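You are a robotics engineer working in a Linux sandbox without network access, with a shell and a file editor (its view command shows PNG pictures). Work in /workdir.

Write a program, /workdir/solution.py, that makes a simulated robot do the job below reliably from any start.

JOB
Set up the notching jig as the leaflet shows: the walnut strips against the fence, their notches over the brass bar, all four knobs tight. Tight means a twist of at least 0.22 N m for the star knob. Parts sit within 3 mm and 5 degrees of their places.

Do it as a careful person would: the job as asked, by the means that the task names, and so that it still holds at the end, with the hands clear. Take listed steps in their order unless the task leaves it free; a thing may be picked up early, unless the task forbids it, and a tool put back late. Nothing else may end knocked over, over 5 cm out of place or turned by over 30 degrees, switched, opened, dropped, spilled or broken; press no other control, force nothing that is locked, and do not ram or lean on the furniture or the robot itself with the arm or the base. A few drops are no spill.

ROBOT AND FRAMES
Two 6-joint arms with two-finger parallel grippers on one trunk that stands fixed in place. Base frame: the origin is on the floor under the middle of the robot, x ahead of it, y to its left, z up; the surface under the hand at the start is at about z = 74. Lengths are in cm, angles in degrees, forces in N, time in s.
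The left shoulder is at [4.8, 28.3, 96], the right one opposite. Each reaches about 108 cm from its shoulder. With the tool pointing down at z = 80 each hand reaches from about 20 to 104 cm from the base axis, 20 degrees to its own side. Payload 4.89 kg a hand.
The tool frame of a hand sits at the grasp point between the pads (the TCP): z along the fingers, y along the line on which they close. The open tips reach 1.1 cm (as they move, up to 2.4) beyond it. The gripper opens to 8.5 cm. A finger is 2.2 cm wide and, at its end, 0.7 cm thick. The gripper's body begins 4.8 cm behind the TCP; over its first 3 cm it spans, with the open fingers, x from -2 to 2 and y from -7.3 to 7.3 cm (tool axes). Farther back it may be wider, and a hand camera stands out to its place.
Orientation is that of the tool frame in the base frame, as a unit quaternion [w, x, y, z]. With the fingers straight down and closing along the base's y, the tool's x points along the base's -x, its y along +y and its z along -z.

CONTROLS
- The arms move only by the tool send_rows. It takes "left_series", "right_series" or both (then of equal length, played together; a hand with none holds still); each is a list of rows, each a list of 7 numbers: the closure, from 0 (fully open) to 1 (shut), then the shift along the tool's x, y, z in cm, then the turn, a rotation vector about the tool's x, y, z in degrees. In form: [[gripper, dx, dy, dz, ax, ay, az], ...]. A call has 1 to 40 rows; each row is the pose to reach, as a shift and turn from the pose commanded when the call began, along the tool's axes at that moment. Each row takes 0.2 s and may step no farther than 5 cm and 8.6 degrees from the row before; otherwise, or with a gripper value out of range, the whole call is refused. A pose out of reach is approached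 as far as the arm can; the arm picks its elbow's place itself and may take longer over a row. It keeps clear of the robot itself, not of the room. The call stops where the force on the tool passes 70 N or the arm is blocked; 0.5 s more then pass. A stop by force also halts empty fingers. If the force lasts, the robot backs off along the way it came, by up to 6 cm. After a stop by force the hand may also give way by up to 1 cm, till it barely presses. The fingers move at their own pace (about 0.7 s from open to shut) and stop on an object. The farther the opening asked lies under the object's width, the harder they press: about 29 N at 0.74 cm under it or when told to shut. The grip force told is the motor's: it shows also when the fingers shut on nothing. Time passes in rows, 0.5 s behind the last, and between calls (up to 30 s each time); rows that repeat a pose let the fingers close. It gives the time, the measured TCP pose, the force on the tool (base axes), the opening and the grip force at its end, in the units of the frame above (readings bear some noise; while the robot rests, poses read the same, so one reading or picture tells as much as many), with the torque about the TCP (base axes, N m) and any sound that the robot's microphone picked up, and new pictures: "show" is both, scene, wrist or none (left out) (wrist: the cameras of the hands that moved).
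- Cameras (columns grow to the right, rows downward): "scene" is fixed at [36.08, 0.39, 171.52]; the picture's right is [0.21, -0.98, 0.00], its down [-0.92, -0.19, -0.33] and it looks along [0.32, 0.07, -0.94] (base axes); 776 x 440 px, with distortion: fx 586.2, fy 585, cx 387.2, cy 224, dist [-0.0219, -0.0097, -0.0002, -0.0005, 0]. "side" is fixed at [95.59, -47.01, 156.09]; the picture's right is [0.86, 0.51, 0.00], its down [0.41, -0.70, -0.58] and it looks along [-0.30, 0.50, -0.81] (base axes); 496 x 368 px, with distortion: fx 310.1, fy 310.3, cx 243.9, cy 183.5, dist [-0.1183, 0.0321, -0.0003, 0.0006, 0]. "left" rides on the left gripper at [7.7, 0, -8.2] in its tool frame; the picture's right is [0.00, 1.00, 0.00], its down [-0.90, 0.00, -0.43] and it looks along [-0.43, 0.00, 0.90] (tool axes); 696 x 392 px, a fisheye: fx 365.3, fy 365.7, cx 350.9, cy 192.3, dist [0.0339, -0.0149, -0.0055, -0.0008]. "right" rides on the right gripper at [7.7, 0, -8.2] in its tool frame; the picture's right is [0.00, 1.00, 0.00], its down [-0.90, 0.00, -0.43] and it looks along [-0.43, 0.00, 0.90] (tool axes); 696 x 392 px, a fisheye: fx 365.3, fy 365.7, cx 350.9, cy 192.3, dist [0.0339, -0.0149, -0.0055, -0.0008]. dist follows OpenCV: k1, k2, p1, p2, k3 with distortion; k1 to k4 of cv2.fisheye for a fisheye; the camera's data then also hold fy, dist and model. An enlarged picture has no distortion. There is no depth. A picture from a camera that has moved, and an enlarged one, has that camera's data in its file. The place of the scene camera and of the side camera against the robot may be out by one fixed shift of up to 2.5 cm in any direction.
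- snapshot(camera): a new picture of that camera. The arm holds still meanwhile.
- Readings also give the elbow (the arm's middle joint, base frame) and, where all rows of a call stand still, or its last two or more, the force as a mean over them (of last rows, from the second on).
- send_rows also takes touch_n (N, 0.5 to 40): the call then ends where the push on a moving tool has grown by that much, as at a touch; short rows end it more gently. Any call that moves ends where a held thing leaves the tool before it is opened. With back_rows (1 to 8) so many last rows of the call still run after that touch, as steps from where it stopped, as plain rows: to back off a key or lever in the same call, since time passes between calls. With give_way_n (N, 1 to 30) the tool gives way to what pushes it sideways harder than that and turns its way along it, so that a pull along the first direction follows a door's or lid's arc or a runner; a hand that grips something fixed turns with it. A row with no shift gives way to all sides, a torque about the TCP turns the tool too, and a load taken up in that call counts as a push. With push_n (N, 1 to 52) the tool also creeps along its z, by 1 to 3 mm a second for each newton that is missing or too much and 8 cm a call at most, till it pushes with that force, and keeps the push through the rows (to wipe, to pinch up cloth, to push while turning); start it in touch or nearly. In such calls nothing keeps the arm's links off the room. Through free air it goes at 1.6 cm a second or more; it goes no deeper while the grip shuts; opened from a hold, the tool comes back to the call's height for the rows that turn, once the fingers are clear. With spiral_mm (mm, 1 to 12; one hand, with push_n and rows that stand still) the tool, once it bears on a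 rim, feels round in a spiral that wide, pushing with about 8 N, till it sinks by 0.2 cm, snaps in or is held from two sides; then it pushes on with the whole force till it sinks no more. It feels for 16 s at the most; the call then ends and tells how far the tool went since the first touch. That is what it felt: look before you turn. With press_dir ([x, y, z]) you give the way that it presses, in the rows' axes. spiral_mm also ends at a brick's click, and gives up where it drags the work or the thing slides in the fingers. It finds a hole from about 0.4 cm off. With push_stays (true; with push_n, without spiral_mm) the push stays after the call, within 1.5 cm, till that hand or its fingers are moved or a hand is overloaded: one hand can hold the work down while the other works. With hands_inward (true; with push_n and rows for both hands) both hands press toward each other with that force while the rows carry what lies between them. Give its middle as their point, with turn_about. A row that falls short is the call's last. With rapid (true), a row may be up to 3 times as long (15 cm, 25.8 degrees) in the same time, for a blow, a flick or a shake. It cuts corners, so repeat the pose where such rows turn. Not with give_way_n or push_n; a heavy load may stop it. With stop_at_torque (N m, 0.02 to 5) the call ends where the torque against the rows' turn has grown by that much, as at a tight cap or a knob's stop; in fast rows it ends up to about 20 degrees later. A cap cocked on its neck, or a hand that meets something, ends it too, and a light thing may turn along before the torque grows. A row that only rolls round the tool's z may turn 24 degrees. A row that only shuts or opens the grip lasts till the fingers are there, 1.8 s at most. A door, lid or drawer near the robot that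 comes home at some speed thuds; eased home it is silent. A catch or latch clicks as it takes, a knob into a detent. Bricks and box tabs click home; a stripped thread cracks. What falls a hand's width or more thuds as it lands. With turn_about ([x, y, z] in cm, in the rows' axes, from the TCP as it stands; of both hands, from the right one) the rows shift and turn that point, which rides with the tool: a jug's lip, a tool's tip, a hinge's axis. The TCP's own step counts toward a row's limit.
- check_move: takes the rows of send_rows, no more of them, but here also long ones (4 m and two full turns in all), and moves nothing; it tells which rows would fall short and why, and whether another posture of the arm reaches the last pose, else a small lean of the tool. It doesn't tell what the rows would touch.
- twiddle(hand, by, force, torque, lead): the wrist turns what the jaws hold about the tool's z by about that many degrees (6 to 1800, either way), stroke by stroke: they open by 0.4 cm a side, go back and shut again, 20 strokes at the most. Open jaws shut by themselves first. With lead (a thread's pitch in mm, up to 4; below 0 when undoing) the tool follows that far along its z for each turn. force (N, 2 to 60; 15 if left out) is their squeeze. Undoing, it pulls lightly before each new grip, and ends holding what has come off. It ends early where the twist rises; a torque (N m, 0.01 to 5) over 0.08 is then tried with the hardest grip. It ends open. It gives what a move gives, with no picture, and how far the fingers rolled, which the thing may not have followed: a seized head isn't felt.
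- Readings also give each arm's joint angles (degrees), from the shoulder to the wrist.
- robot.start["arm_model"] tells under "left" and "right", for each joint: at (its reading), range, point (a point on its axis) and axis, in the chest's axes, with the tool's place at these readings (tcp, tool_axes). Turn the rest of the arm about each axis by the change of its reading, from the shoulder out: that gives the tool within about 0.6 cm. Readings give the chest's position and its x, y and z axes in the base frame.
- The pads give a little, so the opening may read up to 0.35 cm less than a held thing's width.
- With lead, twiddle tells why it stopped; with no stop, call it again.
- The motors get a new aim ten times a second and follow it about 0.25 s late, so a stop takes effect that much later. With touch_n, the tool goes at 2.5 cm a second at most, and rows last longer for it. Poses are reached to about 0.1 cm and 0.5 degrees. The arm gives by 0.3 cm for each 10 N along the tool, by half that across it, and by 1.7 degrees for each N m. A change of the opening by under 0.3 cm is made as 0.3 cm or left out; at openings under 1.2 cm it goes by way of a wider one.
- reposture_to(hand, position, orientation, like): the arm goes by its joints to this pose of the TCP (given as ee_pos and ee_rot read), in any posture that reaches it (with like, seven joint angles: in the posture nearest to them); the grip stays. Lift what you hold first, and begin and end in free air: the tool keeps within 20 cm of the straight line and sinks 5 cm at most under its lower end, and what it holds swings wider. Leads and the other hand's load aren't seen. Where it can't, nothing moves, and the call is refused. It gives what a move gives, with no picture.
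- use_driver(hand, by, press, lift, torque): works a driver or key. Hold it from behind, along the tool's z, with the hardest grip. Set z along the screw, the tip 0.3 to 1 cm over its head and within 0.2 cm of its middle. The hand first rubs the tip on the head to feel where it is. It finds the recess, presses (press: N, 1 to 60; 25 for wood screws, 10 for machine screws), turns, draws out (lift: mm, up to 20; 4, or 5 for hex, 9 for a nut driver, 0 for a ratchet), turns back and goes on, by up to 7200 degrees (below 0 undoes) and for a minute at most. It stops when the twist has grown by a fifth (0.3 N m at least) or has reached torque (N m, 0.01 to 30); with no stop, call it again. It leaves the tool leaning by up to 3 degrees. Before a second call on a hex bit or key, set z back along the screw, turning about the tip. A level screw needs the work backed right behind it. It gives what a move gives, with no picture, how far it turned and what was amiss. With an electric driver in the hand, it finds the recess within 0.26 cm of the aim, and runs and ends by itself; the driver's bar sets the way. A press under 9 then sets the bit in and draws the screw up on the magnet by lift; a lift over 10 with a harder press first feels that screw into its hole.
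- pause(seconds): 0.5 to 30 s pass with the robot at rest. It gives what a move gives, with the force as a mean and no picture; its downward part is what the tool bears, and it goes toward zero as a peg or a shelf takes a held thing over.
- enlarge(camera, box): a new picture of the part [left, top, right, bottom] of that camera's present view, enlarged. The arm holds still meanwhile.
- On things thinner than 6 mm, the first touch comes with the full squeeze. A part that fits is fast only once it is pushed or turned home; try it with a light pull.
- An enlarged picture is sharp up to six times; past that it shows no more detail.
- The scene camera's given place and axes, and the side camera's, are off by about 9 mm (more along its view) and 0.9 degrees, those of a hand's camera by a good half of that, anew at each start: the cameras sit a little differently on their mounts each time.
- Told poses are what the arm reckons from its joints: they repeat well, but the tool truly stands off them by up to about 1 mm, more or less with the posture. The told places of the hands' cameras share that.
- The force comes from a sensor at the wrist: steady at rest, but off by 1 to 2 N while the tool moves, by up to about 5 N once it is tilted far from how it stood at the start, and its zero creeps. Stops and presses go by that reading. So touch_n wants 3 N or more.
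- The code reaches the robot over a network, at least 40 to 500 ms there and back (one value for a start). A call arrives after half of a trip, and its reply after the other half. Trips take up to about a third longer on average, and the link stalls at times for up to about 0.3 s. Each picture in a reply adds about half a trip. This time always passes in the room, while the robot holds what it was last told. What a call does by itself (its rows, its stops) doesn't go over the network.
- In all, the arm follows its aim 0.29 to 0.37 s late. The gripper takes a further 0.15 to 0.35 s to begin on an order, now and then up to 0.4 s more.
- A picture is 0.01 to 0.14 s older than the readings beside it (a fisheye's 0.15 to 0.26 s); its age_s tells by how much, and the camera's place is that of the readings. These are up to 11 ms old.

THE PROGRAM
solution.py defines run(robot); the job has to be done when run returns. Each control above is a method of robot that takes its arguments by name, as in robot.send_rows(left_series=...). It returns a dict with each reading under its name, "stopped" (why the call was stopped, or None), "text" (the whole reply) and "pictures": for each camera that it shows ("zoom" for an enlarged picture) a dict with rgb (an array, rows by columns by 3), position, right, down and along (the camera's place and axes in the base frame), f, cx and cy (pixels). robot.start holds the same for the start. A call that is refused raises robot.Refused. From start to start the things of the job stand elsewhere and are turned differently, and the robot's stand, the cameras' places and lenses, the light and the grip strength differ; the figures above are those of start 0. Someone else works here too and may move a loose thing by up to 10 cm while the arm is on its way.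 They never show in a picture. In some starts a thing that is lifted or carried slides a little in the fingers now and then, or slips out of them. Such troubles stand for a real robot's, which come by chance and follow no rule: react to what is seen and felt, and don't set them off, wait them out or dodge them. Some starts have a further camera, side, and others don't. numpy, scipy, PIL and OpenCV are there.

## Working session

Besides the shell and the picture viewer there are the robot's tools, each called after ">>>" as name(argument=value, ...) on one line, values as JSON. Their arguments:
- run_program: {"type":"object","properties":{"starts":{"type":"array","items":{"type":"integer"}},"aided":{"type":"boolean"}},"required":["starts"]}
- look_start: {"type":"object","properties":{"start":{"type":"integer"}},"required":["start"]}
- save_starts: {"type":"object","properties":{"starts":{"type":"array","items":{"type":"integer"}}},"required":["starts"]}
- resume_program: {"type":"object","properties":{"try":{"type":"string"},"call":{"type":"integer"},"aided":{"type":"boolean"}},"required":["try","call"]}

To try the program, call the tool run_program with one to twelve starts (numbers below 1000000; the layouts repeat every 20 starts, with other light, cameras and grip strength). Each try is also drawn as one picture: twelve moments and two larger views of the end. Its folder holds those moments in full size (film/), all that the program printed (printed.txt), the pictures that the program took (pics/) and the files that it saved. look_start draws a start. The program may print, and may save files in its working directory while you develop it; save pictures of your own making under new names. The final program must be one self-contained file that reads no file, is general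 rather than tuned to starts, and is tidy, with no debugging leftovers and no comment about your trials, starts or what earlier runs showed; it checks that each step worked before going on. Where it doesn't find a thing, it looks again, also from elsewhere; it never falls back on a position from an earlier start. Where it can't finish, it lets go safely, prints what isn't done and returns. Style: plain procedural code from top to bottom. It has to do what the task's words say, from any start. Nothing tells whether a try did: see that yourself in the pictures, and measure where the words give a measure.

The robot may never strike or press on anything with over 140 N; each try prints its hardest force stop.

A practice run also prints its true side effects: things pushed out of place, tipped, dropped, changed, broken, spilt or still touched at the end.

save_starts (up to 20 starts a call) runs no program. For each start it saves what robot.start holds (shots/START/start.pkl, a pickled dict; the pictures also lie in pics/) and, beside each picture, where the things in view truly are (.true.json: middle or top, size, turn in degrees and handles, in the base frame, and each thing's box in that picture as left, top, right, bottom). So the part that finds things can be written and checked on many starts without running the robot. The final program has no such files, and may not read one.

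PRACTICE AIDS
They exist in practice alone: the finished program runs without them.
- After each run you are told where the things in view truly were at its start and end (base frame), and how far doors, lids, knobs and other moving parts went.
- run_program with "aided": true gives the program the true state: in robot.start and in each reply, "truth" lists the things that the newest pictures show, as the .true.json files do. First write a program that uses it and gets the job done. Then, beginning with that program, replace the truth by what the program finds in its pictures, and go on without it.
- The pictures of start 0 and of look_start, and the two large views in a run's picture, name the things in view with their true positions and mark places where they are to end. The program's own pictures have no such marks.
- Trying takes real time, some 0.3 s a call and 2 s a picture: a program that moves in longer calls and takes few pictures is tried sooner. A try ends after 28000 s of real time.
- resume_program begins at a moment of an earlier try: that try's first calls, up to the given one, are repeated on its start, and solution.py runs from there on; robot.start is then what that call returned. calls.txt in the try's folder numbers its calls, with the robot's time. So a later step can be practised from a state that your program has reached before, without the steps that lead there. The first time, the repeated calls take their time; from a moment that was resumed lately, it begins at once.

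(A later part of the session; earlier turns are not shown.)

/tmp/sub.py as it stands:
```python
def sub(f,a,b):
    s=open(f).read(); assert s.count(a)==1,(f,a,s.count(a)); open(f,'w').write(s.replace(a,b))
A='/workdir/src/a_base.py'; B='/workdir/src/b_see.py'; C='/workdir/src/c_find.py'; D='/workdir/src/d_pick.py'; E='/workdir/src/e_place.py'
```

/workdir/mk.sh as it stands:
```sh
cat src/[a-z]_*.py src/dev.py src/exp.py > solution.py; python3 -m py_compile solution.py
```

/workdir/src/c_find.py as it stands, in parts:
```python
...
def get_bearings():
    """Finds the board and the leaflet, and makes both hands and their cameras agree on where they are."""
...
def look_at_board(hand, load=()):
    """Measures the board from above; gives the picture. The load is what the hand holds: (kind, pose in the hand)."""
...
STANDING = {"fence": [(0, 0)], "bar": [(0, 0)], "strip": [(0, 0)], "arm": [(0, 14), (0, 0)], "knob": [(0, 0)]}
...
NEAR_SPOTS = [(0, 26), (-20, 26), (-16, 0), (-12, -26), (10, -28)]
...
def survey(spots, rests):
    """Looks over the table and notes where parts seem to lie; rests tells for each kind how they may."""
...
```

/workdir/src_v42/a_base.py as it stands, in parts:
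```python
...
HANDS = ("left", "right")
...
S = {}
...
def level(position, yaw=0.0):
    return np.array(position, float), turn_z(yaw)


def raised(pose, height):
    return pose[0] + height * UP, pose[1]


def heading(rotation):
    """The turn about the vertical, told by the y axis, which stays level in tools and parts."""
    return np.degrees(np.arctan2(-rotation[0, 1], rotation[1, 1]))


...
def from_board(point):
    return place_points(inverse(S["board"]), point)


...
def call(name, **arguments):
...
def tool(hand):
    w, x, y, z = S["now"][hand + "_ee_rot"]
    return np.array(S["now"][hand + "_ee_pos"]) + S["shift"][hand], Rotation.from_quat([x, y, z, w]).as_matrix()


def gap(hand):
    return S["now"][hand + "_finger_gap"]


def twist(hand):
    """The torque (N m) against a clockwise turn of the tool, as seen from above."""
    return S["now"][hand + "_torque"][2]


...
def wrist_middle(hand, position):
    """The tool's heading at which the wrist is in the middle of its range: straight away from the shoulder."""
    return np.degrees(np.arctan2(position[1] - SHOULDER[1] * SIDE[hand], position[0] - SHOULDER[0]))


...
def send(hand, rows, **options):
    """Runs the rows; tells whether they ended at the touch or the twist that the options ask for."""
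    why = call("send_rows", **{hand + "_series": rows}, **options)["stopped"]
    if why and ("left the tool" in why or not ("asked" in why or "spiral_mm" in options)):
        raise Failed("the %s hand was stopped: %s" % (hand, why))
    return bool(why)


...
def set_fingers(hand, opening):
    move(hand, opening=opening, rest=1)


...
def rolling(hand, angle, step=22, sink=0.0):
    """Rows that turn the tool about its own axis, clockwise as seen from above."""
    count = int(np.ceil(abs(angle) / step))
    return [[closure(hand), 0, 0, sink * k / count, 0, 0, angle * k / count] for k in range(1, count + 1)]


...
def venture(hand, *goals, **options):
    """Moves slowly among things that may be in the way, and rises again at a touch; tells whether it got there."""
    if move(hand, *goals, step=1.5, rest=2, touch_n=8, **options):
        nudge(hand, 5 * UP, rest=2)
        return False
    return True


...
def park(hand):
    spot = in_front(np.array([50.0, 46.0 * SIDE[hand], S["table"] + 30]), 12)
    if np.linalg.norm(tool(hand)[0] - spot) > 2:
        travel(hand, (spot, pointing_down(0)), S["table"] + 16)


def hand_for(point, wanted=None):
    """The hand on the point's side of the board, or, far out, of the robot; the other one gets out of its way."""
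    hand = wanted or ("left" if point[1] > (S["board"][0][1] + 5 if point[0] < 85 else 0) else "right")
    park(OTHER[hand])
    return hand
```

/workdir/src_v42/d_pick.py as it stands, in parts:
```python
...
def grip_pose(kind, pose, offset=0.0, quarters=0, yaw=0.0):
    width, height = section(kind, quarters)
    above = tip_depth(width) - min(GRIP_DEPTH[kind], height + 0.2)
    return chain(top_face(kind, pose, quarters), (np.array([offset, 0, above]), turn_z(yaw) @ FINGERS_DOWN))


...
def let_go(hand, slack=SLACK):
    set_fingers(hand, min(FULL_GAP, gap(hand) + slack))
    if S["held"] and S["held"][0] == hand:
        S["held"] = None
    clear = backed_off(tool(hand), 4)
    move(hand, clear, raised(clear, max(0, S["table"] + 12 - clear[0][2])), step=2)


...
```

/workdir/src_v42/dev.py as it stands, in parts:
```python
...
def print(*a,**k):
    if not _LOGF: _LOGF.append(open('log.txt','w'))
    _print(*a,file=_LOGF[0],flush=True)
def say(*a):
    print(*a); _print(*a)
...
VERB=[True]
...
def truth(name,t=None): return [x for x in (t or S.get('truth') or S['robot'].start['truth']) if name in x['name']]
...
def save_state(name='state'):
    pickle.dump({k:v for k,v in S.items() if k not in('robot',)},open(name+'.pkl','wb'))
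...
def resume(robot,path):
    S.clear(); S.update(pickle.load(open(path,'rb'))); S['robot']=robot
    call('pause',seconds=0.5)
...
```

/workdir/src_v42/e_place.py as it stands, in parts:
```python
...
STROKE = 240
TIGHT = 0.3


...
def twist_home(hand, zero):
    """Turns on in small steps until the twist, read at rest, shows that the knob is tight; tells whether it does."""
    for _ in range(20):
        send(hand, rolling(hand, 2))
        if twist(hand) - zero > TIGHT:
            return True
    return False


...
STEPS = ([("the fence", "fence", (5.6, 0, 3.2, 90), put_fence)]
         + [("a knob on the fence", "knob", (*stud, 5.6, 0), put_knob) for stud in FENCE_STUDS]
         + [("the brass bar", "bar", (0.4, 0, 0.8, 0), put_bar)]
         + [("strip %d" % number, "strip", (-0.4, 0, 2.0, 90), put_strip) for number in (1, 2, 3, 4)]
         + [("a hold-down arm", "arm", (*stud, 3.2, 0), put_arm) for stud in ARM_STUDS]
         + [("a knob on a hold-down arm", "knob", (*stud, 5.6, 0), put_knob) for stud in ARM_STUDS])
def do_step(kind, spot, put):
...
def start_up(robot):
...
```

```bash
cd /workdir; sed -n '49,90p' runs/009_start0/log.txt 2>/dev/null| cut -c1-200; sed -n '49,90p' runs/009_start0/printed.txt | cut -c1-200; grep -n "stop_at_torque" runs/042_start39/log.txt | grep "torque grew" | cut -c1-120; ls runs/042_start39/*.pkl
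```

```text
  #96 194.4 send r {'stop_at_torque': 0.1} p[75.02 -8.42 82.58] y-117.0 l0.1 F[-0.9 -0.1  0.3] T[0.02, -0.19, -0.15] g4.01/28.3 stopped in row 12 (right hand): the torque grew by the amount asked; the
   TRUE star knob [83.5, -22.6, 75.2] -47.0 0 
   TRUE star knob [75.0, -8.4, 80.4] -116.0 0 
   TRUE star knob [77.0, -16.4, 75.2] 82.0 0 
   TRUE star knob [85.7, -30.7, 75.2] 58.0 0 
  #98 195.5 send r  p[75.01 -8.43 82.58] y-119.6 l0.1 F[-2.  -0.1  1.3] T[-0.14, -0.19, 0.2] g4.01/28.5 
  #99 196.6 paus r {'seconds': 0.5} p[75.01 -8.43 82.57] y-119.7 l0.1 F[-2.5 -0.6  1.5] T[-0.08, -0.25, 0.13] g4.01/28.2 
  #100 197.5 send r  p[75.01 -8.43 82.57] y-122.5 l0.1 F[-0.4  0.   0.3] T[-0.13, -0.28, 0.2] g4.01/28.4 
  #101 198.6 paus r {'seconds': 0.5} p[75.   -8.43 82.57] y-122.8 l0.2 F[ 0.4 -0.7  0.6] T[0.06, -0.27, 0.03] g4.01/28.3 
  #102 199.4 send r  p[75.   -8.43 82.57] y-125.3 l0.1 F[-0.7 -0.5  1.1] T[0.0, -0.04, 0.32] g4.01/28.5 
  #103 200.5 paus r {'seconds': 0.5} p[75.   -8.43 82.57] y-125.5 l0.1 F[-1.1  0.1  1.2] T[0.08, 0.14, 0.15] g4.01/28.3 
  #104 201.4 send r  p[75.   -8.43 82.57] y-128.3 l0.1 F[ 0.  -0.1  0.2] T[0.02, 0.01, 0.26] g3.95/28.3 
  #105 202.5 paus r {'seconds': 0.5} p[75.   -8.43 82.56] y-128.6 l0.1 F[1.  0.2 0.2] T[0.02, -0.09, 0.04] g3.95/28.0 
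  #106 203.3 send r  p[75.   -8.43 82.56] y-131.3 l0.2 F[-0.6  0.   0.8] T[-0.03, -0.02, 0.22] g3.95/27.7 
  #107 204.4 paus r {'seconds': 0.5} p[75.   -8.43 82.56] y-131.5 l0.3 F[0.2 0.2 0.6] T[-0.09, -0.28, -0.03] g3.95/27.4 
  #108 205.3 send r  p[75.   -8.43 82.56] y-134.6 l0.1 F[0. 0. 1.] T[0.06, 0.04, 0.12] g3.91/26.8 
  #109 206.4 paus r {'seconds': 0.5} p[75.   -8.43 82.56] y-135.0 l0.3 F[-1.5 -0.1  1.9] T[-0.02, -0.05, 0.06] g3.91/26.8 
  #110 207.2 send r  p[75.   -8.43 82.56] y-137.8 l0.2 F[-0.2 -0.2  0.2] T[0.0, -0.06, 0.09] g3.84/25.1 
  #111 208.3 paus r {'seconds': 0.5} p[75.   -8.43 82.56] y-138.1 l0.2 F[0.6 0.  0.7] T[0.14, 0.21, -0.07] g3.84/25.0 
  #112 209.2 send r  p[75.   -8.43 82.57] y-140.8 l0.2 F[ 0.2 -0.5  0.6] T[0.08, 0.05, 0.02] g3.8/23.8 
  #113 210.3 paus r {'seconds': 0.5} p[75.   -8.43 82.57] y-141.0 l0.2 F[ 0.1 -0.3  0.2] T[-0.08, -0.25, -0.15] g3.8/23.5 
  #114 211.8 send r  p[75.   -8.43 82.57] y-143.9 l0.2 F[1.  0.1 0.7] T[0.04, 0.0, -0.12] g3.72/27.3 
  #115 212.9 paus r {'seconds': 0.5} p[75.   -8.43 82.57] y-144.0 l0.2 F[-0.9  0.   1.7] T[0.08, 0.19, -0.16] g3.72/26.9 
  #116 213.7 send r  p[75.   -8.43 82.57] y-146.9 l0.3 F[-0.2  0.1  0.2] T[-0.01, -0.02, -0.08] g3.65/25.1 
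  #117 214.8 paus r {'seconds': 0.5} p[75.   -8.43 82.57] y-147.1 l0.3 F[1.2 0.1 0.3] T[0.07, 0.04, -0.19] g3.65/25.4 
  #118 216.3 send r  p[75.   -8.43 82.57] y-146.6 l0.2 F[0.  0.3 0.3] T[-0.05, 0.01, -0.01] g5.04/0.1 
   TRUE star knob [83.5, -22.6, 75.2] -47.0 0 
   TRUE star knob [75.0, -8.4, 80.4] -123.0 0 
   TRUE star knob [77.0, -16.4, 75.2] 82.0 0 
   TRUE star knob [85.7, -30.7, 75.2] 58.0 0 
   TRUE notching board [69.4, 2.8, 77.3] -90.0 0 
   TRUE pine fence [75.0, 2.9, 77.6] -90.0 0 
108:  #118 308.5 send r {'stop_at_torque': 0.12} p[75.95  8.96 82.4 ] y24.2 l0.2 F[0.1 0.6 0.3] T[-0.65, -0.24, -0.19] g
158:  #168 471.5 send r {'stop_at_torque': 0.12} p[ 75.97 -13.48  82.42] y8.3 l0.0 F[-1.2  1.1  1.5] T[-0.58, 0.0, -0.19
445:  #460 1259.8 send r {'stop_at_torque': 0.12} p[68.22  4.83 82.46] y28.4 l0.1 F[-0.1 -1.8  1.4] T[0.22, 0.35, -0.18]
504:  #519 1434.1 send r {'stop_at_torque': 0.12} p[68.28 -9.66 82.41] y16.8 l0.2 F[-0.9  1.4  0.5] T[-0.28, -0.3, -0.15
runs/042_start39/state0.pkl
runs/042_start39/state1.pkl
runs/042_start39/state10.pkl
runs/042_start39/state11.pkl
runs/042_start39/state2.pkl
runs/042_start39/state3.pkl
runs/042_start39/state4.pkl
runs/042_start39/state5.pkl
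runs/042_start39/state6.pkl
runs/042_start39/state7.pkl
runs/042_start39/state8.pkl
runs/042_start39/state9.pkl
```

```bash
cd /workdir; grep -n "stop_at_torque" runs/042_start12/log.txt runs/042_start36/log.txt | grep "torque grew" | cut -c1-160; cat > src/exp.py <<'E'
def run(robot):
    start_up(robot); call('pause',seconds=0.5)
    hand=min(HANDS,key=lambda h:tool(h)[0][2]); S['closure'][hand]=1.0
    VERB[0]=False
    def yaw():
        call('snapshot',camera=hand)
        t=min(truth('knob'),key=lambda x:np.linalg.norm(np.array(x['centre'])-tool(hand)[0])); return t['yaw']
    out=[]
    for i in range(26):
        r=call('send_rows',**{hand+'_series':rolling(hand,2)})
        a=twist(hand); snd=[l for l in r['text'].split('\n') if 'sound' in l or 'crack' in l]
        out.append(f"{heading(tool(hand)[1]):.0f}:{a:.2f}/{yaw():.0f}/g{gap(hand)}{snd or ''}")
    say(' '.join(out)); out=[]
    for i in range(26):
        r=call('send_rows',**{hand+'_series':rolling(hand,-2)})
        a=twist(hand)
        out.append(f"{heading(tool(hand)[1]):.0f}:{a:.2f}/{yaw():.0f}")
    say(' '.join(out))
E
sh mk.sh
```

```text
runs/042_start12/log.txt:122:  #138 401.6 send r {'stop_at_torque': 0.12} p[71.03 13.87 82.5 ] y36.1 l0.3 F[-1.3  4.   0. ] T[-0.5, -0.39, -0.15] g3.44/39.9 sto
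runs/042_start12/log.txt:177:  #193 578.2 send r {'stop_at_torque': 0.12} p[70.92 -8.53 82.48] y16.1 l0.0 F[-1.4 -1.3  2.6] T[0.49, 0.35, -0.13] g3.44/39.9 stop
runs/042_start12/log.txt:442:  #450 1235.5 send r {'stop_at_torque': 0.12} p[63.36  9.91 82.5 ] y29.1 l0.2 F[-0.3 -0.4 -0.3] T[0.08, 0.1, -0.17] g3.44/39.9 stop
runs/042_start12/log.txt:515:  #529 1508.9 send r {'stop_at_torque': 0.12} p[63.25 -4.54 82.47] y24.8 l0.1 F[-0.3  0.5  0.1] T[-0.15, -0.18, -0.1] g3.47/40.5 st
runs/042_start36/log.txt:108:  #118 311.5 send r {'stop_at_torque': 0.12} p[73.72 -0.64 82.48] y18.6 l0.1 F[0.7 0.3 0.3] T[-0.36, -0.05, -0.2] g3.44/21.6 stoppe
runs/042_start36/log.txt:160:  #170 486.7 send r {'stop_at_torque': 0.12} p[ 68.88 -22.54  82.45] y1.8 l0.0 F[-0.3  0.8  0.9] T[-0.44, -0.19, -0.19] g3.44/22.3 
runs/042_start36/log.txt:423:  #432 1143.5 send r {'stop_at_torque': 0.12} p[65.49 -2.94 82.49] y20.6 l0.2 F[0.1 0.8 0.4] T[-0.04, -0.24, -0.14] g3.44/21.7 stop
runs/042_start36/log.txt:501:  #519 1444.9 send r {'stop_at_torque': 0.12} p[ 62.31 -17.07  82.44] y11.3 l0.2 F[ 0.5 -1.1  0.3] T[0.01, 0.11, -0.13] g3.44/21.8 
```

>>> resume_program(try="runs/042_start39", call=118, aided=true)

```text
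start 39: the program crashed; ended at 309 s after 0 calls; force stops 0; side effects: notch knob0 is still touched; picture: runs/044_start39/film.png
truly, at the start (base frame, cm): notching board middle [70.5, -2.2, 77.3], turned -90.0 degrees; pine fence middle [55.9, -2.4, 75.6], turned 88.0 degrees; brass index bar middle [48.0, 21.0, 74.8], turned -92.0 degrees; walnut strip middle [69.5, 29.2, 75.7], turned 0.0 degrees; walnut strip middle [69.5, 25.6, 75.7], turned 0.0 degrees; walnut strip middle [69.5, 22.0, 75.7], turned 0.0 degrees; walnut strip middle [69.5, 18.4, 75.7], turned 0.0 degrees; hold-down arm middle [50.4, -30.3, 74.8], turned -25.0 degrees; hold-down arm middle [62.8, -33.3, 75.6], turned 71.0 degrees; star knob middle [72.3, -23.0, 75.2], turned 167.0 degrees; star knob middle [76.9, -31.1, 75.2], turned 176.0 degrees; star knob middle [82.3, -17.4, 75.2], turned -178.0 degrees; star knob middle [88.1, -31.2, 75.2], turned -25.0 degrees; corner peg middle [70.7, -58.0, 76.2], turned -90.0 degrees; corner peg middle [66.2, -58.0, 76.2], turned -90.0 degrees; corner peg middle [75.2, -58.0, 76.2], turned -90.0 degrees
truly, at the end (base frame, cm): notching board middle [70.4, -2.3, 77.3], turned -90.0 degrees; pine fence middle [76.0, -2.2, 77.6], turned 90.0 degrees; brass index bar middle [48.0, 21.0, 74.8], turned -92.0 degrees; walnut strip middle [69.5, 29.2, 75.7], turned 0.0 degrees; walnut strip middle [69.5, 25.6, 75.7], turned 0.0 degrees; walnut strip middle [69.5, 22.0, 75.7], turned 0.0 degrees; walnut strip middle [69.5, 18.4, 75.7], turned 0.0 degrees; hold-down arm middle [50.4, -30.3, 74.8], turned -25.0 degrees; hold-down arm middle [62.8, -33.3, 75.6], turned 71.0 degrees; star knob middle [76.0, 9.0, 80.4], turned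 174.0 degrees; star knob middle [76.9, -31.1, 75.2], turned 176.0 degrees; star knob middle [82.3, -17.4, 75.2], turned -178.0 degrees; star knob middle [88.1, -31.2, 75.2], turned -25.0 degrees; leaflet middle [95.9, -2.9, 87.3], turned -89.0 degrees
Traceback (most recent call last):
  File "solution.py", line 1811, in run
    start_up(robot); call('pause',seconds=0.5)
    ~~~~~~~~^^^^^^^
  File "solution.py", line 1697, in start_up
    S["lens"][hand] = make_view(hand, cameras[hand])
                                      ~~~~~~~^^^^^^
KeyError: 'left'
```

```bash
cd /workdir; sed -i "s|start_up(robot); call('pause',seconds=0.5)|resume(robot,'/workdir/runs/042_start39/state1.pkl')|" src/exp.py; sh mk.sh
```

```text
(no output)
```

>>> resume_program(try="runs/042_start39", call=118, aided=true)

```text
start 39: the program ran to its end; ended at 381 s after 105 calls; force stops 0; side effects: notch knob0 is still touched; picture: runs/045_start39/film.png
truly, at the start (base frame, cm): notching board middle [70.5, -2.2, 77.3], turned -90.0 degrees; pine fence middle [55.9, -2.4, 75.6], turned 88.0 degrees; brass index bar middle [48.0, 21.0, 74.8], turned -92.0 degrees; walnut strip middle [69.5, 29.2, 75.7], turned 0.0 degrees; walnut strip middle [69.5, 25.6, 75.7], turned 0.0 degrees; walnut strip middle [69.5, 22.0, 75.7], turned 0.0 degrees; walnut strip middle [69.5, 18.4, 75.7], turned 0.0 degrees; hold-down arm middle [50.4, -30.3, 74.8], turned -25.0 degrees; hold-down arm middle [62.8, -33.3, 75.6], turned 71.0 degrees; star knob middle [72.3, -23.0, 75.2], turned 167.0 degrees; star knob middle [76.9, -31.1, 75.2], turned 176.0 degrees; star knob middle [82.3, -17.4, 75.2], turned -178.0 degrees; star knob middle [88.1, -31.2, 75.2], turned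 -25.0 degrees; corner peg middle [70.7, -58.0, 76.2], turned -90.0 degrees; corner peg middle [66.2, -58.0, 76.2], turned -90.0 degrees; corner peg middle [75.2, -58.0, 76.2], turned -90.0 degrees
truly, at the end (base frame, cm): notching board middle [68.6, -1.2, 77.3], turned -99.0 degrees; pine fence middle [74.1, -2.1, 77.6], turned 81.0 degrees; brass index bar middle [48.0, 21.0, 74.8], turned -92.0 degrees; walnut strip middle [69.5, 29.2, 75.7], turned 0.0 degrees; walnut strip middle [69.5, 25.6, 75.7], turned 0.0 degrees; walnut strip middle [69.5, 22.0, 75.7], turned 0.0 degrees; walnut strip middle [69.5, 18.4, 75.7], turned 0.0 degrees; hold-down arm middle [50.4, -30.3, 74.8], turned -25.0 degrees; hold-down arm middle [62.8, -33.3, 75.6], turned 71.0 degrees; star knob middle [75.9, 9.0, 80.4], turned 174.0 degrees; star knob middle [76.9, -31.1, 75.2], turned 176.0 degrees; star knob middle [82.3, -17.4, 75.2], turned -178.0 degrees; star knob middle [88.1, -31.2, 75.2], turned -25.0 degrees; leaflet middle [95.9, -2.9, 87.3], turned -89.0 degrees
23:0.24/173/g3.44 21:0.29/171/g3.44 19:0.25/169/g3.44 17:0.31/168/g3.47 15:0.42/166/g3.47 13:0.33/164/g3.47 11:0.42/162/g3.47 10:0.59/160/g3.47 8:0.69/159/g3.47 6:0.67/156/g3.47 4:0.56/155/g3.47 2:0.80/153/g3.47 -0:0.85/151/g3.47 -2:0.69/149/g3.52 -4:0.94/148/g3.52 -6:0.95/146/g3.52 -8:0.58/144/g3.52 -10:1.04/142/g3.52 -12:0.99/141/g3.55 -15:0.42/139/g3.6 -16:0.82/138/g3.6 -19:0.49/136/g3.6 -21:0.55/134/g3.6 -23:0.50/132/g3.6 -24:0.75/131/g3.6 -26:0.77/130/g3.65
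-26:0.13/130 -24:0.14/130 -21:0.16/130 -20:-0.48/130 -19:-0.76/131 -17:-0.77/132 -15:-0.80/134 -13:-0.51/136 -11:-0.75/138 -9:-0.67/140 -7:-0.61/142 -5:-0.52/144 -2:-0.55/146 -1:-0.47/148 1:-0.52/150 3:-0.48/152 6:-0.38/155 8:-0.26/157 10:-0.29/159 12:-0.04/162 14:-0.21/163 16:-0.09/166 18:-0.09/168 20:0.01/170 22:0.02/172 24:-0.05/174
```

```bash
cd /workdir; cat > src/exp.py <<'E'
def run(robot):
    resume(robot,'/workdir/runs/042_start39/state10.pkl')
    hand=min(HANDS,key=lambda h:tool(h)[0][2]); S['closure'][hand]=1.0
    VERB[0]=False
    def yaw():
        call('snapshot',camera=hand)
        t,a=[min(truth(k),key=lambda x:np.linalg.norm(np.array(x['centre'])-tool(hand)[0]))['yaw'] if truth(k) else 0 for k in ('knob','hold-down')]
        return f"{t:.0f}/{a:.0f}/{truth('board')[0]['yaw']:.0f}"
    out=[]
    for i in range(26):
        r=call('send_rows',**{hand+'_series':rolling(hand,2)})
        a=twist(hand); snd=[l for l in r['text'].split('\n') if 'sound' in l or 'crack' in l]
        out.append(f"{a:.2f}/{yaw()}{snd or ''}")
    say(' '.join(out)); out=[]
    for i in range(28):
        r=call('send_rows',**{hand+'_series':rolling(hand,-2)})
        a=twist(hand)
        out.append(f"{a:.2f}/{yaw()}")
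    say(' '.join(out))
E
sh mk.sh
```

```text
(no output)
```

>>> resume_program(try="runs/042_start39", call=460, aided=true)

```text
start 39: the program ran to its end; ended at 1334 s after 109 calls; force stops 0; side effects: notch knob1 is still touched; picture: runs/046_start39/film.png
truly, at the start (base frame, cm): notching board middle [70.5, -2.2, 77.3], turned -90.0 degrees; pine fence middle [55.9, -2.4, 75.6], turned 88.0 degrees; brass index bar middle [48.0, 21.0, 74.8], turned -92.0 degrees; walnut strip middle [69.5, 29.2, 75.7], turned 0.0 degrees; walnut strip middle [69.5, 25.6, 75.7], turned 0.0 degrees; walnut strip middle [69.5, 22.0, 75.7], turned 0.0 degrees; walnut strip middle [69.5, 18.4, 75.7], turned 0.0 degrees; hold-down arm middle [50.4, -30.3, 74.8], turned -25.0 degrees; hold-down arm middle [62.8, -33.3, 75.6], turned 71.0 degrees; star knob middle [72.3, -23.0, 75.2], turned 167.0 degrees; star knob middle [76.9, -31.1, 75.2], turned 176.0 degrees; star knob middle [82.3, -17.4, 75.2], turned -178.0 degrees; star knob middle [88.1, -31.2, 75.2], turned -25.0 degrees; corner peg middle [70.7, -58.0, 76.2], turned -90.0 degrees; corner peg middle [66.2, -58.0, 76.2], turned -90.0 degrees; corner peg middle [75.2, -58.0, 76.2], turned -90.0 degrees
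truly, at the end (base frame, cm): notching board middle [70.3, -2.4, 77.3], turned -90.0 degrees; pine fence middle [75.9, -2.3, 77.6], turned 90.0 degrees; brass index bar middle [70.7, -2.4, 76.0], turned -90.0 degrees; walnut strip middle [71.3, -2.4, 77.0], turned -90.0 degrees; walnut strip middle [72.0, -2.4, 77.0], turned -90.0 degrees; walnut strip middle [72.7, -2.4, 77.0], turned -90.0 degrees; walnut strip middle [73.4, -2.4, 77.0], turned -90.0 degrees; hold-down arm middle [68.8, -9.6, 77.6], turned -89.0 degrees; hold-down arm middle [68.7, 4.8, 77.6], turned -90.0 degrees; star knob middle [75.8, 8.8, 80.4], turned 173.0 degrees; star knob middle [68.2, 4.8, 80.4], turned -178.0 degrees; star knob middle [75.9, -13.6, 80.4], turned 156.0 degrees; star knob middle [88.1, -31.2, 75.2], turned -25.0 degrees; leaflet middle [95.9, -2.9, 87.3], turned -89.0 degrees
0.08/177/-90/-90 0.02/175/-90/-90 0.11/173/-90/-90 0.02/171/-90/-90 0.09/169/-89/-90 0.01/167/-89/-90 0.17/165/-90/-90 0.22/164/-89/-90 0.27/161/-89/-90 0.24/160/-89/-90 0.31/158/-89/-90 0.30/155/-89/-90 0.32/154/-89/-90 0.33/152/-89/-90 0.45/150/-89/-90 0.35/148/-89/-90 0.48/146/-89/-90 0.42/144/-89/-90 0.45/142/-89/-90 0.56/140/-89/-90 0.54/138/-90/-90 0.60/137/-90/-90 0.74/135/-90/-90 0.74/133/-90/-90 0.73/131/-90/-91 0.76/129/-91/-91
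-0.17/129/-91/-91 -0.61/130/-91/-91 -0.66/131/-91/-91 -0.62/133/-90/-90 -0.53/135/-90/-90 -0.42/137/-90/-90 -0.48/139/-90/-90 -0.43/141/-90/-90 -0.35/143/-90/-90 -0.37/145/-90/-90 -0.36/147/-90/-90 -0.41/149/-90/-90 -0.37/152/-90/-90 -0.31/153/-90/-90 -0.22/156/-90/-90 -0.25/158/-90/-90 -0.19/160/-90/-90 -0.27/162/-90/-90 -0.22/164/-90/-90 -0.22/166/-90/-90 -0.17/168/-90/-90 -0.15/170/-90/-90 -0.12/172/-90/-90 -0.02/174/-90/-90 -0.14/176/-90/-90 -0.10/178/-90/-90 -0.07/-180/-90/-90 -0.15/-178/-90/-90
```

```bash
cd /workdir; python3 - <<'E'
import sys; sys.path.insert(0,'/tmp')
from sub import *
sub(E,'TIGHT = 0.3\n','TIGHT = 0.34\n')
sub(E,'''    """Turns on in small steps until the twist, read at rest, shows that the knob is tight; tells whether it does."""
    for _ in range(20):
        send(hand, rolling(hand, 2))
        if twist(hand) - zero > TIGHT:
            return True
    return False
''','''    """Turns on in small steps while the knob resists; tells whether it got tight.
    The readings of the twist scatter, so three of them must lie well over what is asked."""
    twists = []
    while len(twists) < 12 or (len(twists) < 45 and np.mean(twists[-4:]) > 0.08):
        send(hand, rolling(hand, 2))
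        twists.append(twist(hand) - zero)
        if np.sum(np.array(twists) > TIGHT) == 3:
            return True
    return False
''')
E
cat > src/exp_undo.py.txt <<'E'
def undo_test():
    VERB[0]=False
    for kind,pose in [p for p in S['placed'] if p[0]=='knob'][::-1]:
        hand=hand_for(pose[0]); look_at_board(hand)
        pose=min([p for k,p in S['placed'] if k=='knob'],key=lambda p:np.linalg.norm(p[0]-pose[0]))
        yaw=heading(pose[1]); yaw+=60*round((wrist_middle(hand,pose[0])-yaw)/60)
        grip=grip_pose('knob',level(pose[0],yaw))
        venture(hand,raised(grip,5),grip,opening=4.7); z=twist(hand); set_fingers(hand,0)
        out=[]
        for i in range(10):
            send(hand,rolling(hand,-2)); out.append(round(z-twist(hand),2))
        say('undo',hand,from_board(pose[0])[:2],out)
        let_go(hand,1.4)
def run(robot):
    start_up(robot); i=-1
    try:
        get_bearings()
        survey(NEAR_SPOTS, STANDING)
        for i,(name,*step) in enumerate(STEPS):
            save_state(f'state{i}'); print('STEP',i,name,'after call',S['n'],'clock',S.get('clock'))
            do_step(*step)
        say('DONE troubles',S.get('troubles',0))
        undo_test()
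        for h in HANDS: park(h)
    except KeyboardInterrupt: say('ABORT at',i)
    except Failed as e: say('FAILED at',i,e)
    except Exception: say(traceback.format_exc())
E
cp src/exp_undo.py.txt src/exp.py; sh mk.sh
```

```text
(no output)
```

>>> run_program(starts=[36,39,41,43,45,48], aided=true)

```text
start 36: the program ran to its end; ended at 1580 s after 619 calls; force stops 0; side effects: none; picture: runs/047_start36/film.png
truly, at the start (base frame, cm): notching board middle [65.8, -10.3, 77.3], turned -102.0 degrees; pine fence middle [46.6, -14.3, 75.6], turned -80.0 degrees; brass index bar middle [46.6, 5.2, 74.8], turned 28.0 degrees; walnut strip middle [64.5, 19.2, 75.7], turned 0.0 degrees; walnut strip middle [64.5, 15.6, 75.7], turned 0.0 degrees; walnut strip middle [64.5, 12.0, 75.7], turned 0.0 degrees; walnut strip middle [64.5, 8.4, 75.7], turned 0.0 degrees; hold-down arm middle [55.5, -35.2, 75.6], turned -90.0 degrees; hold-down arm middle [55.5, -47.5, 74.8], turned 54.0 degrees; star knob middle [65.4, -32.6, 75.2], turned -144.0 degrees; star knob middle [71.3, -41.8, 75.2], turned 105.0 degrees; star knob middle [74.3, -31.5, 75.2], turned 98.0 degrees; star knob middle [81.8, -42.8, 75.2], turned 139.0 degrees; corner peg middle [56.7, -68.0, 76.2], turned -90.0 degrees; corner peg middle [61.2, -68.0, 76.2], turned -90.0 degrees; corner peg middle [65.7, -68.0, 76.2], turned -90.0 degrees
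truly, at the end (base frame, cm): notching board middle [65.6, -10.6, 77.3], turned -103.0 degrees; pine fence middle [71.1, -11.8, 77.6], turned -103.0 degrees; brass index bar middle [66.0, -10.7, 76.0], turned 77.0 degrees; walnut strip middle [66.6, -10.8, 77.0], turned -103.0 degrees; walnut strip middle [67.3, -11.0, 77.0], turned -103.0 degrees; walnut strip middle [68.0, -11.1, 77.0], turned -103.0 degrees; walnut strip middle [68.6, -11.3, 77.0], turned -103.0 degrees; hold-down arm middle [65.7, -3.3, 77.6], turned -103.0 degrees; hold-down arm middle [62.5, -17.3, 77.6], turned -103.0 degrees; star knob middle [73.6, -0.9, 80.4], turned -120.0 degrees; star knob middle [65.3, -3.1, 80.4], turned 102.0 degrees; star knob middle [68.5, -22.8, 80.4], turned 98.0 degrees; star knob middle [62.0, -17.1, 80.4], turned 95.0 degrees; corner peg middle [56.7, -68.0, 76.2], turned -90.0 degrees; corner peg middle [61.2, -68.0, 76.2], turned -90.0 degrees; corner peg middle [65.7, -68.0, 76.2], turned -90.0 degrees
DONE troubles 0
undo right [-2.  -7.2] [0.23, 0.29, 0.27, 0.25, 0.23, 0.18, 0.11, 0.09, 0.18, 0.16]
undo left [-2.   7.2] [0.37, 0.28, 0.22, 0.24, 0.2, 0.27, 0.2, 0.21, 0.17, 0.23]
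undo right [  5.6 -11.2] [0.5, 0.3, 0.31, 0.35, 0.16, 0.11, 0.18, 0.08, 0.1, -0.06]
undo left [ 5.6 11.2] [0.34, 0.25, 0.19, 0.15, 0.04, -0.01, 0.09, 0.01, 0.03, -0.02]

start 39: the program ran to its end; ended at 1628 s after 628 calls; force stops 0; side effects: none; picture: runs/047_start39/film.png
truly, at the start (base frame, cm): notching board middle [70.5, -2.2, 77.3], turned -90.0 degrees; pine fence middle [55.9, -2.4, 75.6], turned 88.0 degrees; brass index bar middle [48.0, 21.0, 74.8], turned -92.0 degrees; walnut strip middle [69.5, 29.2, 75.7], turned 0.0 degrees; walnut strip middle [69.5, 25.6, 75.7], turned 0.0 degrees; walnut strip middle [69.5, 22.0, 75.7], turned 0.0 degrees; walnut strip middle [69.5, 18.4, 75.7], turned 0.0 degrees; hold-down arm middle [50.4, -30.3, 74.8], turned -25.0 degrees; hold-down arm middle [62.8, -33.3, 75.6], turned 71.0 degrees; star knob middle [72.3, -23.0, 75.2], turned 167.0 degrees; star knob middle [76.9, -31.1, 75.2], turned 176.0 degrees; star knob middle [82.3, -17.4, 75.2], turned -178.0 degrees; star knob middle [88.1, -31.2, 75.2], turned -25.0 degrees; corner peg middle [70.7, -58.0, 76.2], turned -90.0 degrees; corner peg middle [66.2, -58.0, 76.2], turned -90.0 degrees; corner peg middle [75.2, -58.0, 76.2], turned -90.0 degrees
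truly, at the end (base frame, cm): notching board middle [70.3, -2.4, 77.3], turned -90.0 degrees; pine fence middle [75.9, -2.3, 77.6], turned 90.0 degrees; brass index bar middle [70.7, -2.4, 76.0], turned -91.0 degrees; walnut strip middle [71.3, -2.4, 77.0], turned -90.0 degrees; walnut strip middle [72.0, -2.4, 77.0], turned -90.0 degrees; walnut strip middle [72.7, -2.4, 77.0], turned -90.0 degrees; walnut strip middle [73.4, -2.4, 77.0], turned -90.0 degrees; hold-down arm middle [68.8, -9.5, 77.6], turned -90.0 degrees; hold-down arm middle [68.8, 4.8, 77.6], turned -90.0 degrees; star knob middle [75.9, 8.8, 80.4], turned -174.0 degrees; star knob middle [75.8, -13.6, 80.4], turned 43.0 degrees; star knob middle [68.3, 4.8, 80.4], turned 171.0 degrees; star knob middle [68.3, -9.6, 80.4], turned -84.0 degrees; corner peg middle [61.7, -58.0, 76.2], turned -90.0 degrees; corner peg middle [66.2, -58.0, 76.2], turned -90.0 degrees; numbered cross strip middle [56.2, -69.5, 75.6], turned -90.0 degrees
DONE troubles 0
undo right [-2.  -7.2] [0.4, 0.37, 0.29, 0.17, 0.21, 0.28, 0.16, 0.24, 0.25, 0.17]
undo left [-2.   7.2] [0.33, 0.2, 0.2, 0.28, 0.3, 0.11, 0.23, 0.22, 0.19, 0.03]
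undo right [  5.6 -11.2] [0.55, 0.33, 0.29, 0.36, 0.28, 0.17, 0.03, 0.21, 0.16, 0.12]
undo left [ 5.6 11.2] [0.29, 0.25, 0.15, 0.2, 0.16, -0.01, 0.08, 0.1, -0.02, 0.04]

start 41: the program ran to its end; ended at 1600 s after 617 calls; force stops 0; side effects: none; picture: runs/047_start41/film.png
truly, at the start (base frame, cm): notching board middle [65.5, 7.8, 77.3], turned -90.0 degrees; pine fence middle [50.5, 8.8, 75.6], turned -93.0 degrees; brass index bar middle [43.5, 23.1, 74.8], turned 155.0 degrees; walnut strip middle [64.5, 39.2, 75.7], turned 0.0 degrees; walnut strip middle [64.5, 35.6, 75.7], turned 0.0 degrees; walnut strip middle [64.5, 32.0, 75.7], turned 0.0 degrees; walnut strip middle [64.5, 28.4, 75.7], turned 0.0 degrees; hold-down arm middle [48.7, -11.5, 74.8], turned -76.0 degrees; hold-down arm middle [50.6, -20.9, 74.8], turned -95.0 degrees; star knob middle [64.0, -14.6, 75.2], turned -99.0 degrees; star knob middle [71.6, -25.5, 75.2], turned -60.0 degrees; star knob middle [76.0, -13.7, 75.2], turned -15.0 degrees; star knob middle [89.7, -17.1, 75.2], turned 173.0 degrees; leaflet middle [88.2, 19.0, 87.3], turned -88.0 degrees; corner peg middle [56.7, -48.0, 76.2], turned -90.0 degrees; corner peg middle [61.2, -48.0, 76.2], turned -90.0 degrees
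truly, at the end (base frame, cm): notching board middle [64.8, 7.3, 77.3], turned -95.0 degrees; pine fence middle [70.3, 6.8, 77.6], turned -95.0 degrees; brass index bar middle [65.2, 7.3, 76.0], turned 85.0 degrees; walnut strip middle [65.8, 7.2, 77.0], turned -95.0 degrees; walnut strip middle [66.5, 7.2, 77.0], turned -95.0 degrees; walnut strip middle [67.2, 7.1, 77.0], turned -95.0 degrees; walnut strip middle [67.9, 7.1, 77.0], turned -95.0 degrees; hold-down arm middle [63.8, 14.5, 77.6], turned -94.0 degrees; hold-down arm middle [62.7, 0.2, 77.6], turned -94.0 degrees; star knob middle [69.5, -4.4, 80.4], turned -73.0 degrees; star knob middle [62.2, 0.2, 80.4], turned -133.0 degrees; star knob middle [71.2, 18.0, 80.4], turned 7.0 degrees; star knob middle [63.3, 14.6, 80.4], turned 119.0 degrees; corner peg middle [56.7, -48.0, 76.2], turned -90.0 degrees; corner peg middle [61.2, -48.0, 76.2], turned -90.0 degrees; numbered cross strip middle [51.2, -59.5, 75.6], turned -90.0 degrees
DONE troubles 1
undo right [-2.  -7.2] [0.19, 0.11, 0.28, 0.3, 0.15, 0.3, 0.27, 0.25, 0.03, 0.11]
undo left [-2.   7.2] [0.22, 0.34, 0.26, 0.31, 0.11, 0.11, 0.23, 0.03, 0.14, 0.05]
undo right [  5.6 -11.2] [0.37, 0.47, 0.53, 0.22, 0.38, 0.41, 0.22, 0.27, -0.05, 0.19]
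undo left [ 5.6 11.2] [0.25, 0.35, 0.28, 0.32, 0.09, 0.14, 0.03, -0.01, 0.01, 0.03]

start 43: the program ran to its end; ended at 1651 s after 632 calls; force stops 0; side effects: none; picture: runs/047_start43/film.png
truly, at the start (base frame, cm): notching board middle [75.5, -12.2, 77.3], turned -90.0 degrees; pine fence middle [58.3, -11.9, 75.6], turned -73.0 degrees; brass index bar middle [57.5, 13.3, 75.5], turned 0.0 degrees; walnut strip middle [78.7, 21.8, 75.0], turned 0.0 degrees; walnut strip middle [74.5, 15.6, 75.7], turned 0.0 degrees; walnut strip middle [74.5, 12.0, 75.7], turned 0.0 degrees; walnut strip middle [74.5, 8.4, 75.7], turned 0.0 degrees; hold-down arm middle [62.7, -34.8, 74.8], turned -123.0 degrees; hold-down arm middle [53.5, -39.5, 74.8], turned 1.0 degrees; star knob middle [74.9, -34.9, 75.2], turned -78.0 degrees; star knob middle [75.2, -44.7, 75.2], turned -93.0 degrees; star knob middle [81.7, -33.4, 75.2], turned -101.0 degrees; star knob middle [86.7, -42.6, 75.2], turned 10.0 degrees; corner peg middle [66.7, -68.0, 76.2], turned -90.0 degrees; corner peg middle [71.2, -68.0, 76.2], turned -90.0 degrees
truly, at the end (base frame, cm): notching board middle [75.2, -12.3, 77.3], turned -91.0 degrees; pine fence middle [80.8, -12.4, 77.6], turned 89.0 degrees; brass index bar middle [75.7, -12.3, 76.0], turned 89.0 degrees; walnut strip middle [76.3, -12.3, 77.0], turned -91.0 degrees; walnut strip middle [77.0, -12.3, 77.0], turned -91.0 degrees; walnut strip middle [77.7, -12.3, 77.0], turned -91.0 degrees; walnut strip middle [78.4, -12.3, 77.0], turned -91.0 degrees; hold-down arm middle [73.8, -5.1, 77.6], turned -90.0 degrees; hold-down arm middle [73.6, -19.5, 77.6], turned -91.0 degrees; star knob middle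 [80.7, -23.6, 80.4], turned -82.0 degrees; star knob middle [73.1, -19.4, 80.4], turned -153.0 degrees; star knob middle [81.0, -1.2, 80.4], turned -128.0 degrees; star knob middle [73.3, -5.0, 80.4], turned -25.0 degrees; corner peg middle [66.7, -68.0, 76.2], turned -90.0 degrees; corner peg middle [71.2, -68.0, 76.2], turned -90.0 degrees; corner peg middle [75.7, -68.0, 76.2], turned -90.0 degrees
DONE troubles 0
undo right [-2.  -7.2] [0.44, 0.37, 0.26, 0.18, 0.3, 0.2, 0.12, 0.14, 0.24, 0.19]
undo left [-2.   7.2] [0.2, 0.35, 0.37, 0.2, 0.3, 0.12, 0.22, 0.3, 0.15, 0.24]
undo right [  5.6 -11.2] [0.26, 0.31, 0.24, 0.27, 0.03, 0.19, 0.15, 0.13, 0.04, -0.05]
undo left [ 5.6 11.2] [0.38, 0.47, 0.42, 0.36, 0.31, 0.25, 0.11, 0.2, 0.13, 0.1]

start 45: the program ran to its end; ended at 1553 s after 622 calls; force stops 0; side effects: none; picture: runs/047_start45/film.png
truly, at the start (base frame, cm): notching board middle [75.5, -7.2, 77.3], turned -90.0 degrees; pine fence middle [57.4, -7.2, 75.6], turned 83.0 degrees; brass index bar middle [52.3, 23.6, 74.8], turned -6.0 degrees; walnut strip middle [74.5, 24.2, 75.7], turned 0.0 degrees; walnut strip middle [74.5, 20.6, 75.7], turned 0.0 degrees; walnut strip middle [74.5, 17.0, 75.7], turned 0.0 degrees; walnut strip middle [74.5, 13.4, 75.7], turned 0.0 degrees; hold-down arm middle [68.9, -32.9, 75.6], turned -90.0 degrees; hold-down arm middle [58.4, -28.8, 74.8], turned 40.0 degrees; star knob middle [75.0, -27.5, 75.2], turned -106.0 degrees; star knob middle [75.5, -39.0, 75.2], turned 144.0 degrees; star knob middle [84.6, -30.9, 75.2], turned 113.0 degrees; star knob middle [81.7, -37.1, 75.2], turned -88.0 degrees; corner peg middle [66.7, -63.0, 76.2], turned -90.0 degrees; corner peg middle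 [71.2, -63.0, 76.2], turned -90.0 degrees; corner peg middle [75.7, -63.0, 76.2], turned -90.0 degrees
truly, at the end (base frame, cm): notching board middle [75.1, -7.3, 77.3], turned -90.0 degrees; pine fence middle [80.7, -7.3, 77.6], turned 89.0 degrees; brass index bar middle [75.5, -7.3, 76.0], turned -90.0 degrees; walnut strip middle [76.1, -7.3, 77.0], turned -90.0 degrees; walnut strip middle [76.8, -7.3, 77.0], turned -90.0 degrees; walnut strip middle [77.5, -7.3, 77.0], turned -90.0 degrees; walnut strip middle [78.2, -7.3, 77.0], turned -90.0 degrees; hold-down arm middle [73.6, -0.1, 77.6], turned -90.0 degrees; hold-down arm middle [73.6, -14.5, 77.6], turned -90.0 degrees; star knob middle [80.8, 3.9, 80.4], turned -62.0 degrees; star knob middle [73.1, -14.5, 80.4], turned 149.0 degrees; star knob middle [80.6, -18.5, 80.4], turned 44.0 degrees; star knob middle [73.1, -0.1, 80.4], turned -74.0 degrees; corner peg middle [66.7, -63.0, 76.2], turned -90.0 degrees; corner peg middle [71.2, -63.0, 76.2], turned -90.0 degrees; corner peg middle [75.7, -63.0, 76.2], turned -90.0 degrees
DONE troubles 0
undo right [-2.  -7.2] [0.3, 0.25, 0.31, 0.27, 0.34, 0.23, 0.3, 0.23, 0.24, 0.2]
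undo left [-2.   7.2] [0.3, 0.32, 0.24, 0.23, 0.23, 0.19, 0.25, 0.2, 0.2, 0.14]
undo right [  5.6 -11.2] [0.41, 0.34, 0.29, 0.17, 0.03, 0.0, 0.14, 0.06, 0.04, -0.01]
undo left [ 5.6 11.2] [0.34, 0.41, 0.21, 0.25, 0.24, 0.12, 0.16, 0.11, 0.14, 0.11]

start 48: the program ran to its end; ended at 1654 s after 637 calls; force stops 0; side effects: none; picture: runs/047_start48/film.png
truly, at the start (base frame, cm): notching board middle [75.5, -7.2, 77.3], turned -90.0 degrees; pine fence middle [58.8, -12.3, 75.6], turned -87.0 degrees; brass index bar middle [53.5, 15.7, 74.8], turned -42.0 degrees; walnut strip middle [74.5, 24.2, 75.7], turned 0.0 degrees; walnut strip middle [74.5, 20.6, 75.7], turned 0.0 degrees; walnut strip middle [74.5, 17.0, 75.7], turned 0.0 degrees; walnut strip middle [74.5, 13.4, 75.7], turned 0.0 degrees; hold-down arm middle [54.7, -31.0, 74.8], turned 90.0 degrees; hold-down arm middle [67.9, -38.5, 75.6], turned 91.0 degrees; star knob middle [78.2, -29.7, 75.2], turned -111.0 degrees; star knob middle [76.8, -37.0, 75.2], turned -172.0 degrees; star knob middle [91.4, -30.1, 75.2], turned 18.0 degrees; star knob middle [96.0, -40.1, 75.2], turned 67.0 degrees; corner peg middle [66.7, -63.0, 76.2], turned -90.0 degrees; corner peg middle [71.2, -63.0, 76.2], turned -90.0 degrees; corner peg middle [75.7, -63.0, 76.2], turned -90.0 degrees
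truly, at the end (base frame, cm): notching board middle [75.0, -7.4, 77.3], turned -91.0 degrees; pine fence middle [80.6, -7.5, 77.6], turned -91.0 degrees; brass index bar middle [75.5, -7.4, 76.0], turned -91.0 degrees; walnut strip middle [76.1, -7.4, 77.0], turned -91.0 degrees; walnut strip middle [76.8, -7.4, 77.0], turned -91.0 degrees; walnut strip middle [77.5, -7.4, 77.0], turned -91.0 degrees; walnut strip middle [78.2, -7.4, 77.0], turned -91.0 degrees; hold-down arm middle [73.8, -0.1, 77.6], turned -92.0 degrees; hold-down arm middle [73.4, -14.5, 77.6], turned -90.0 degrees; star knob middle [80.9, 3.7, 80.4], turned -63.0 degrees; star knob middle [72.9, -14.5, 80.4], turned -154.0 degrees; star knob middle [80.4, -18.7, 80.4], turned -20.0 degrees; star knob middle [73.2, -0.1, 80.4], turned -17.0 degrees; corner peg middle [66.7, -63.0, 76.2], turned -90.0 degrees; corner peg middle [71.2, -63.0, 76.2], turned -90.0 degrees; corner peg middle [75.7, -63.0, 76.2], turned -90.0 degrees
DONE troubles 0
undo right [-2.  -7.2] [0.39, 0.36, 0.28, 0.27, 0.36, 0.23, 0.26, 0.24, 0.28, 0.24]
undo left [-2.   7.2] [0.29, 0.14, 0.16, 0.31, 0.1, 0.21, 0.26, 0.18, 0.15, 0.1]
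undo right [  5.6 -11.2] [0.35, 0.41, 0.18, 0.3, -0.03, 0.18, -0.04, 0.12, 0.1, -0.04]
undo left [ 5.6 11.2] [0.33, 0.34, 0.26, 0.25, 0.23, 0.16, 0.09, 0.05, 0.1, 0.11]
```

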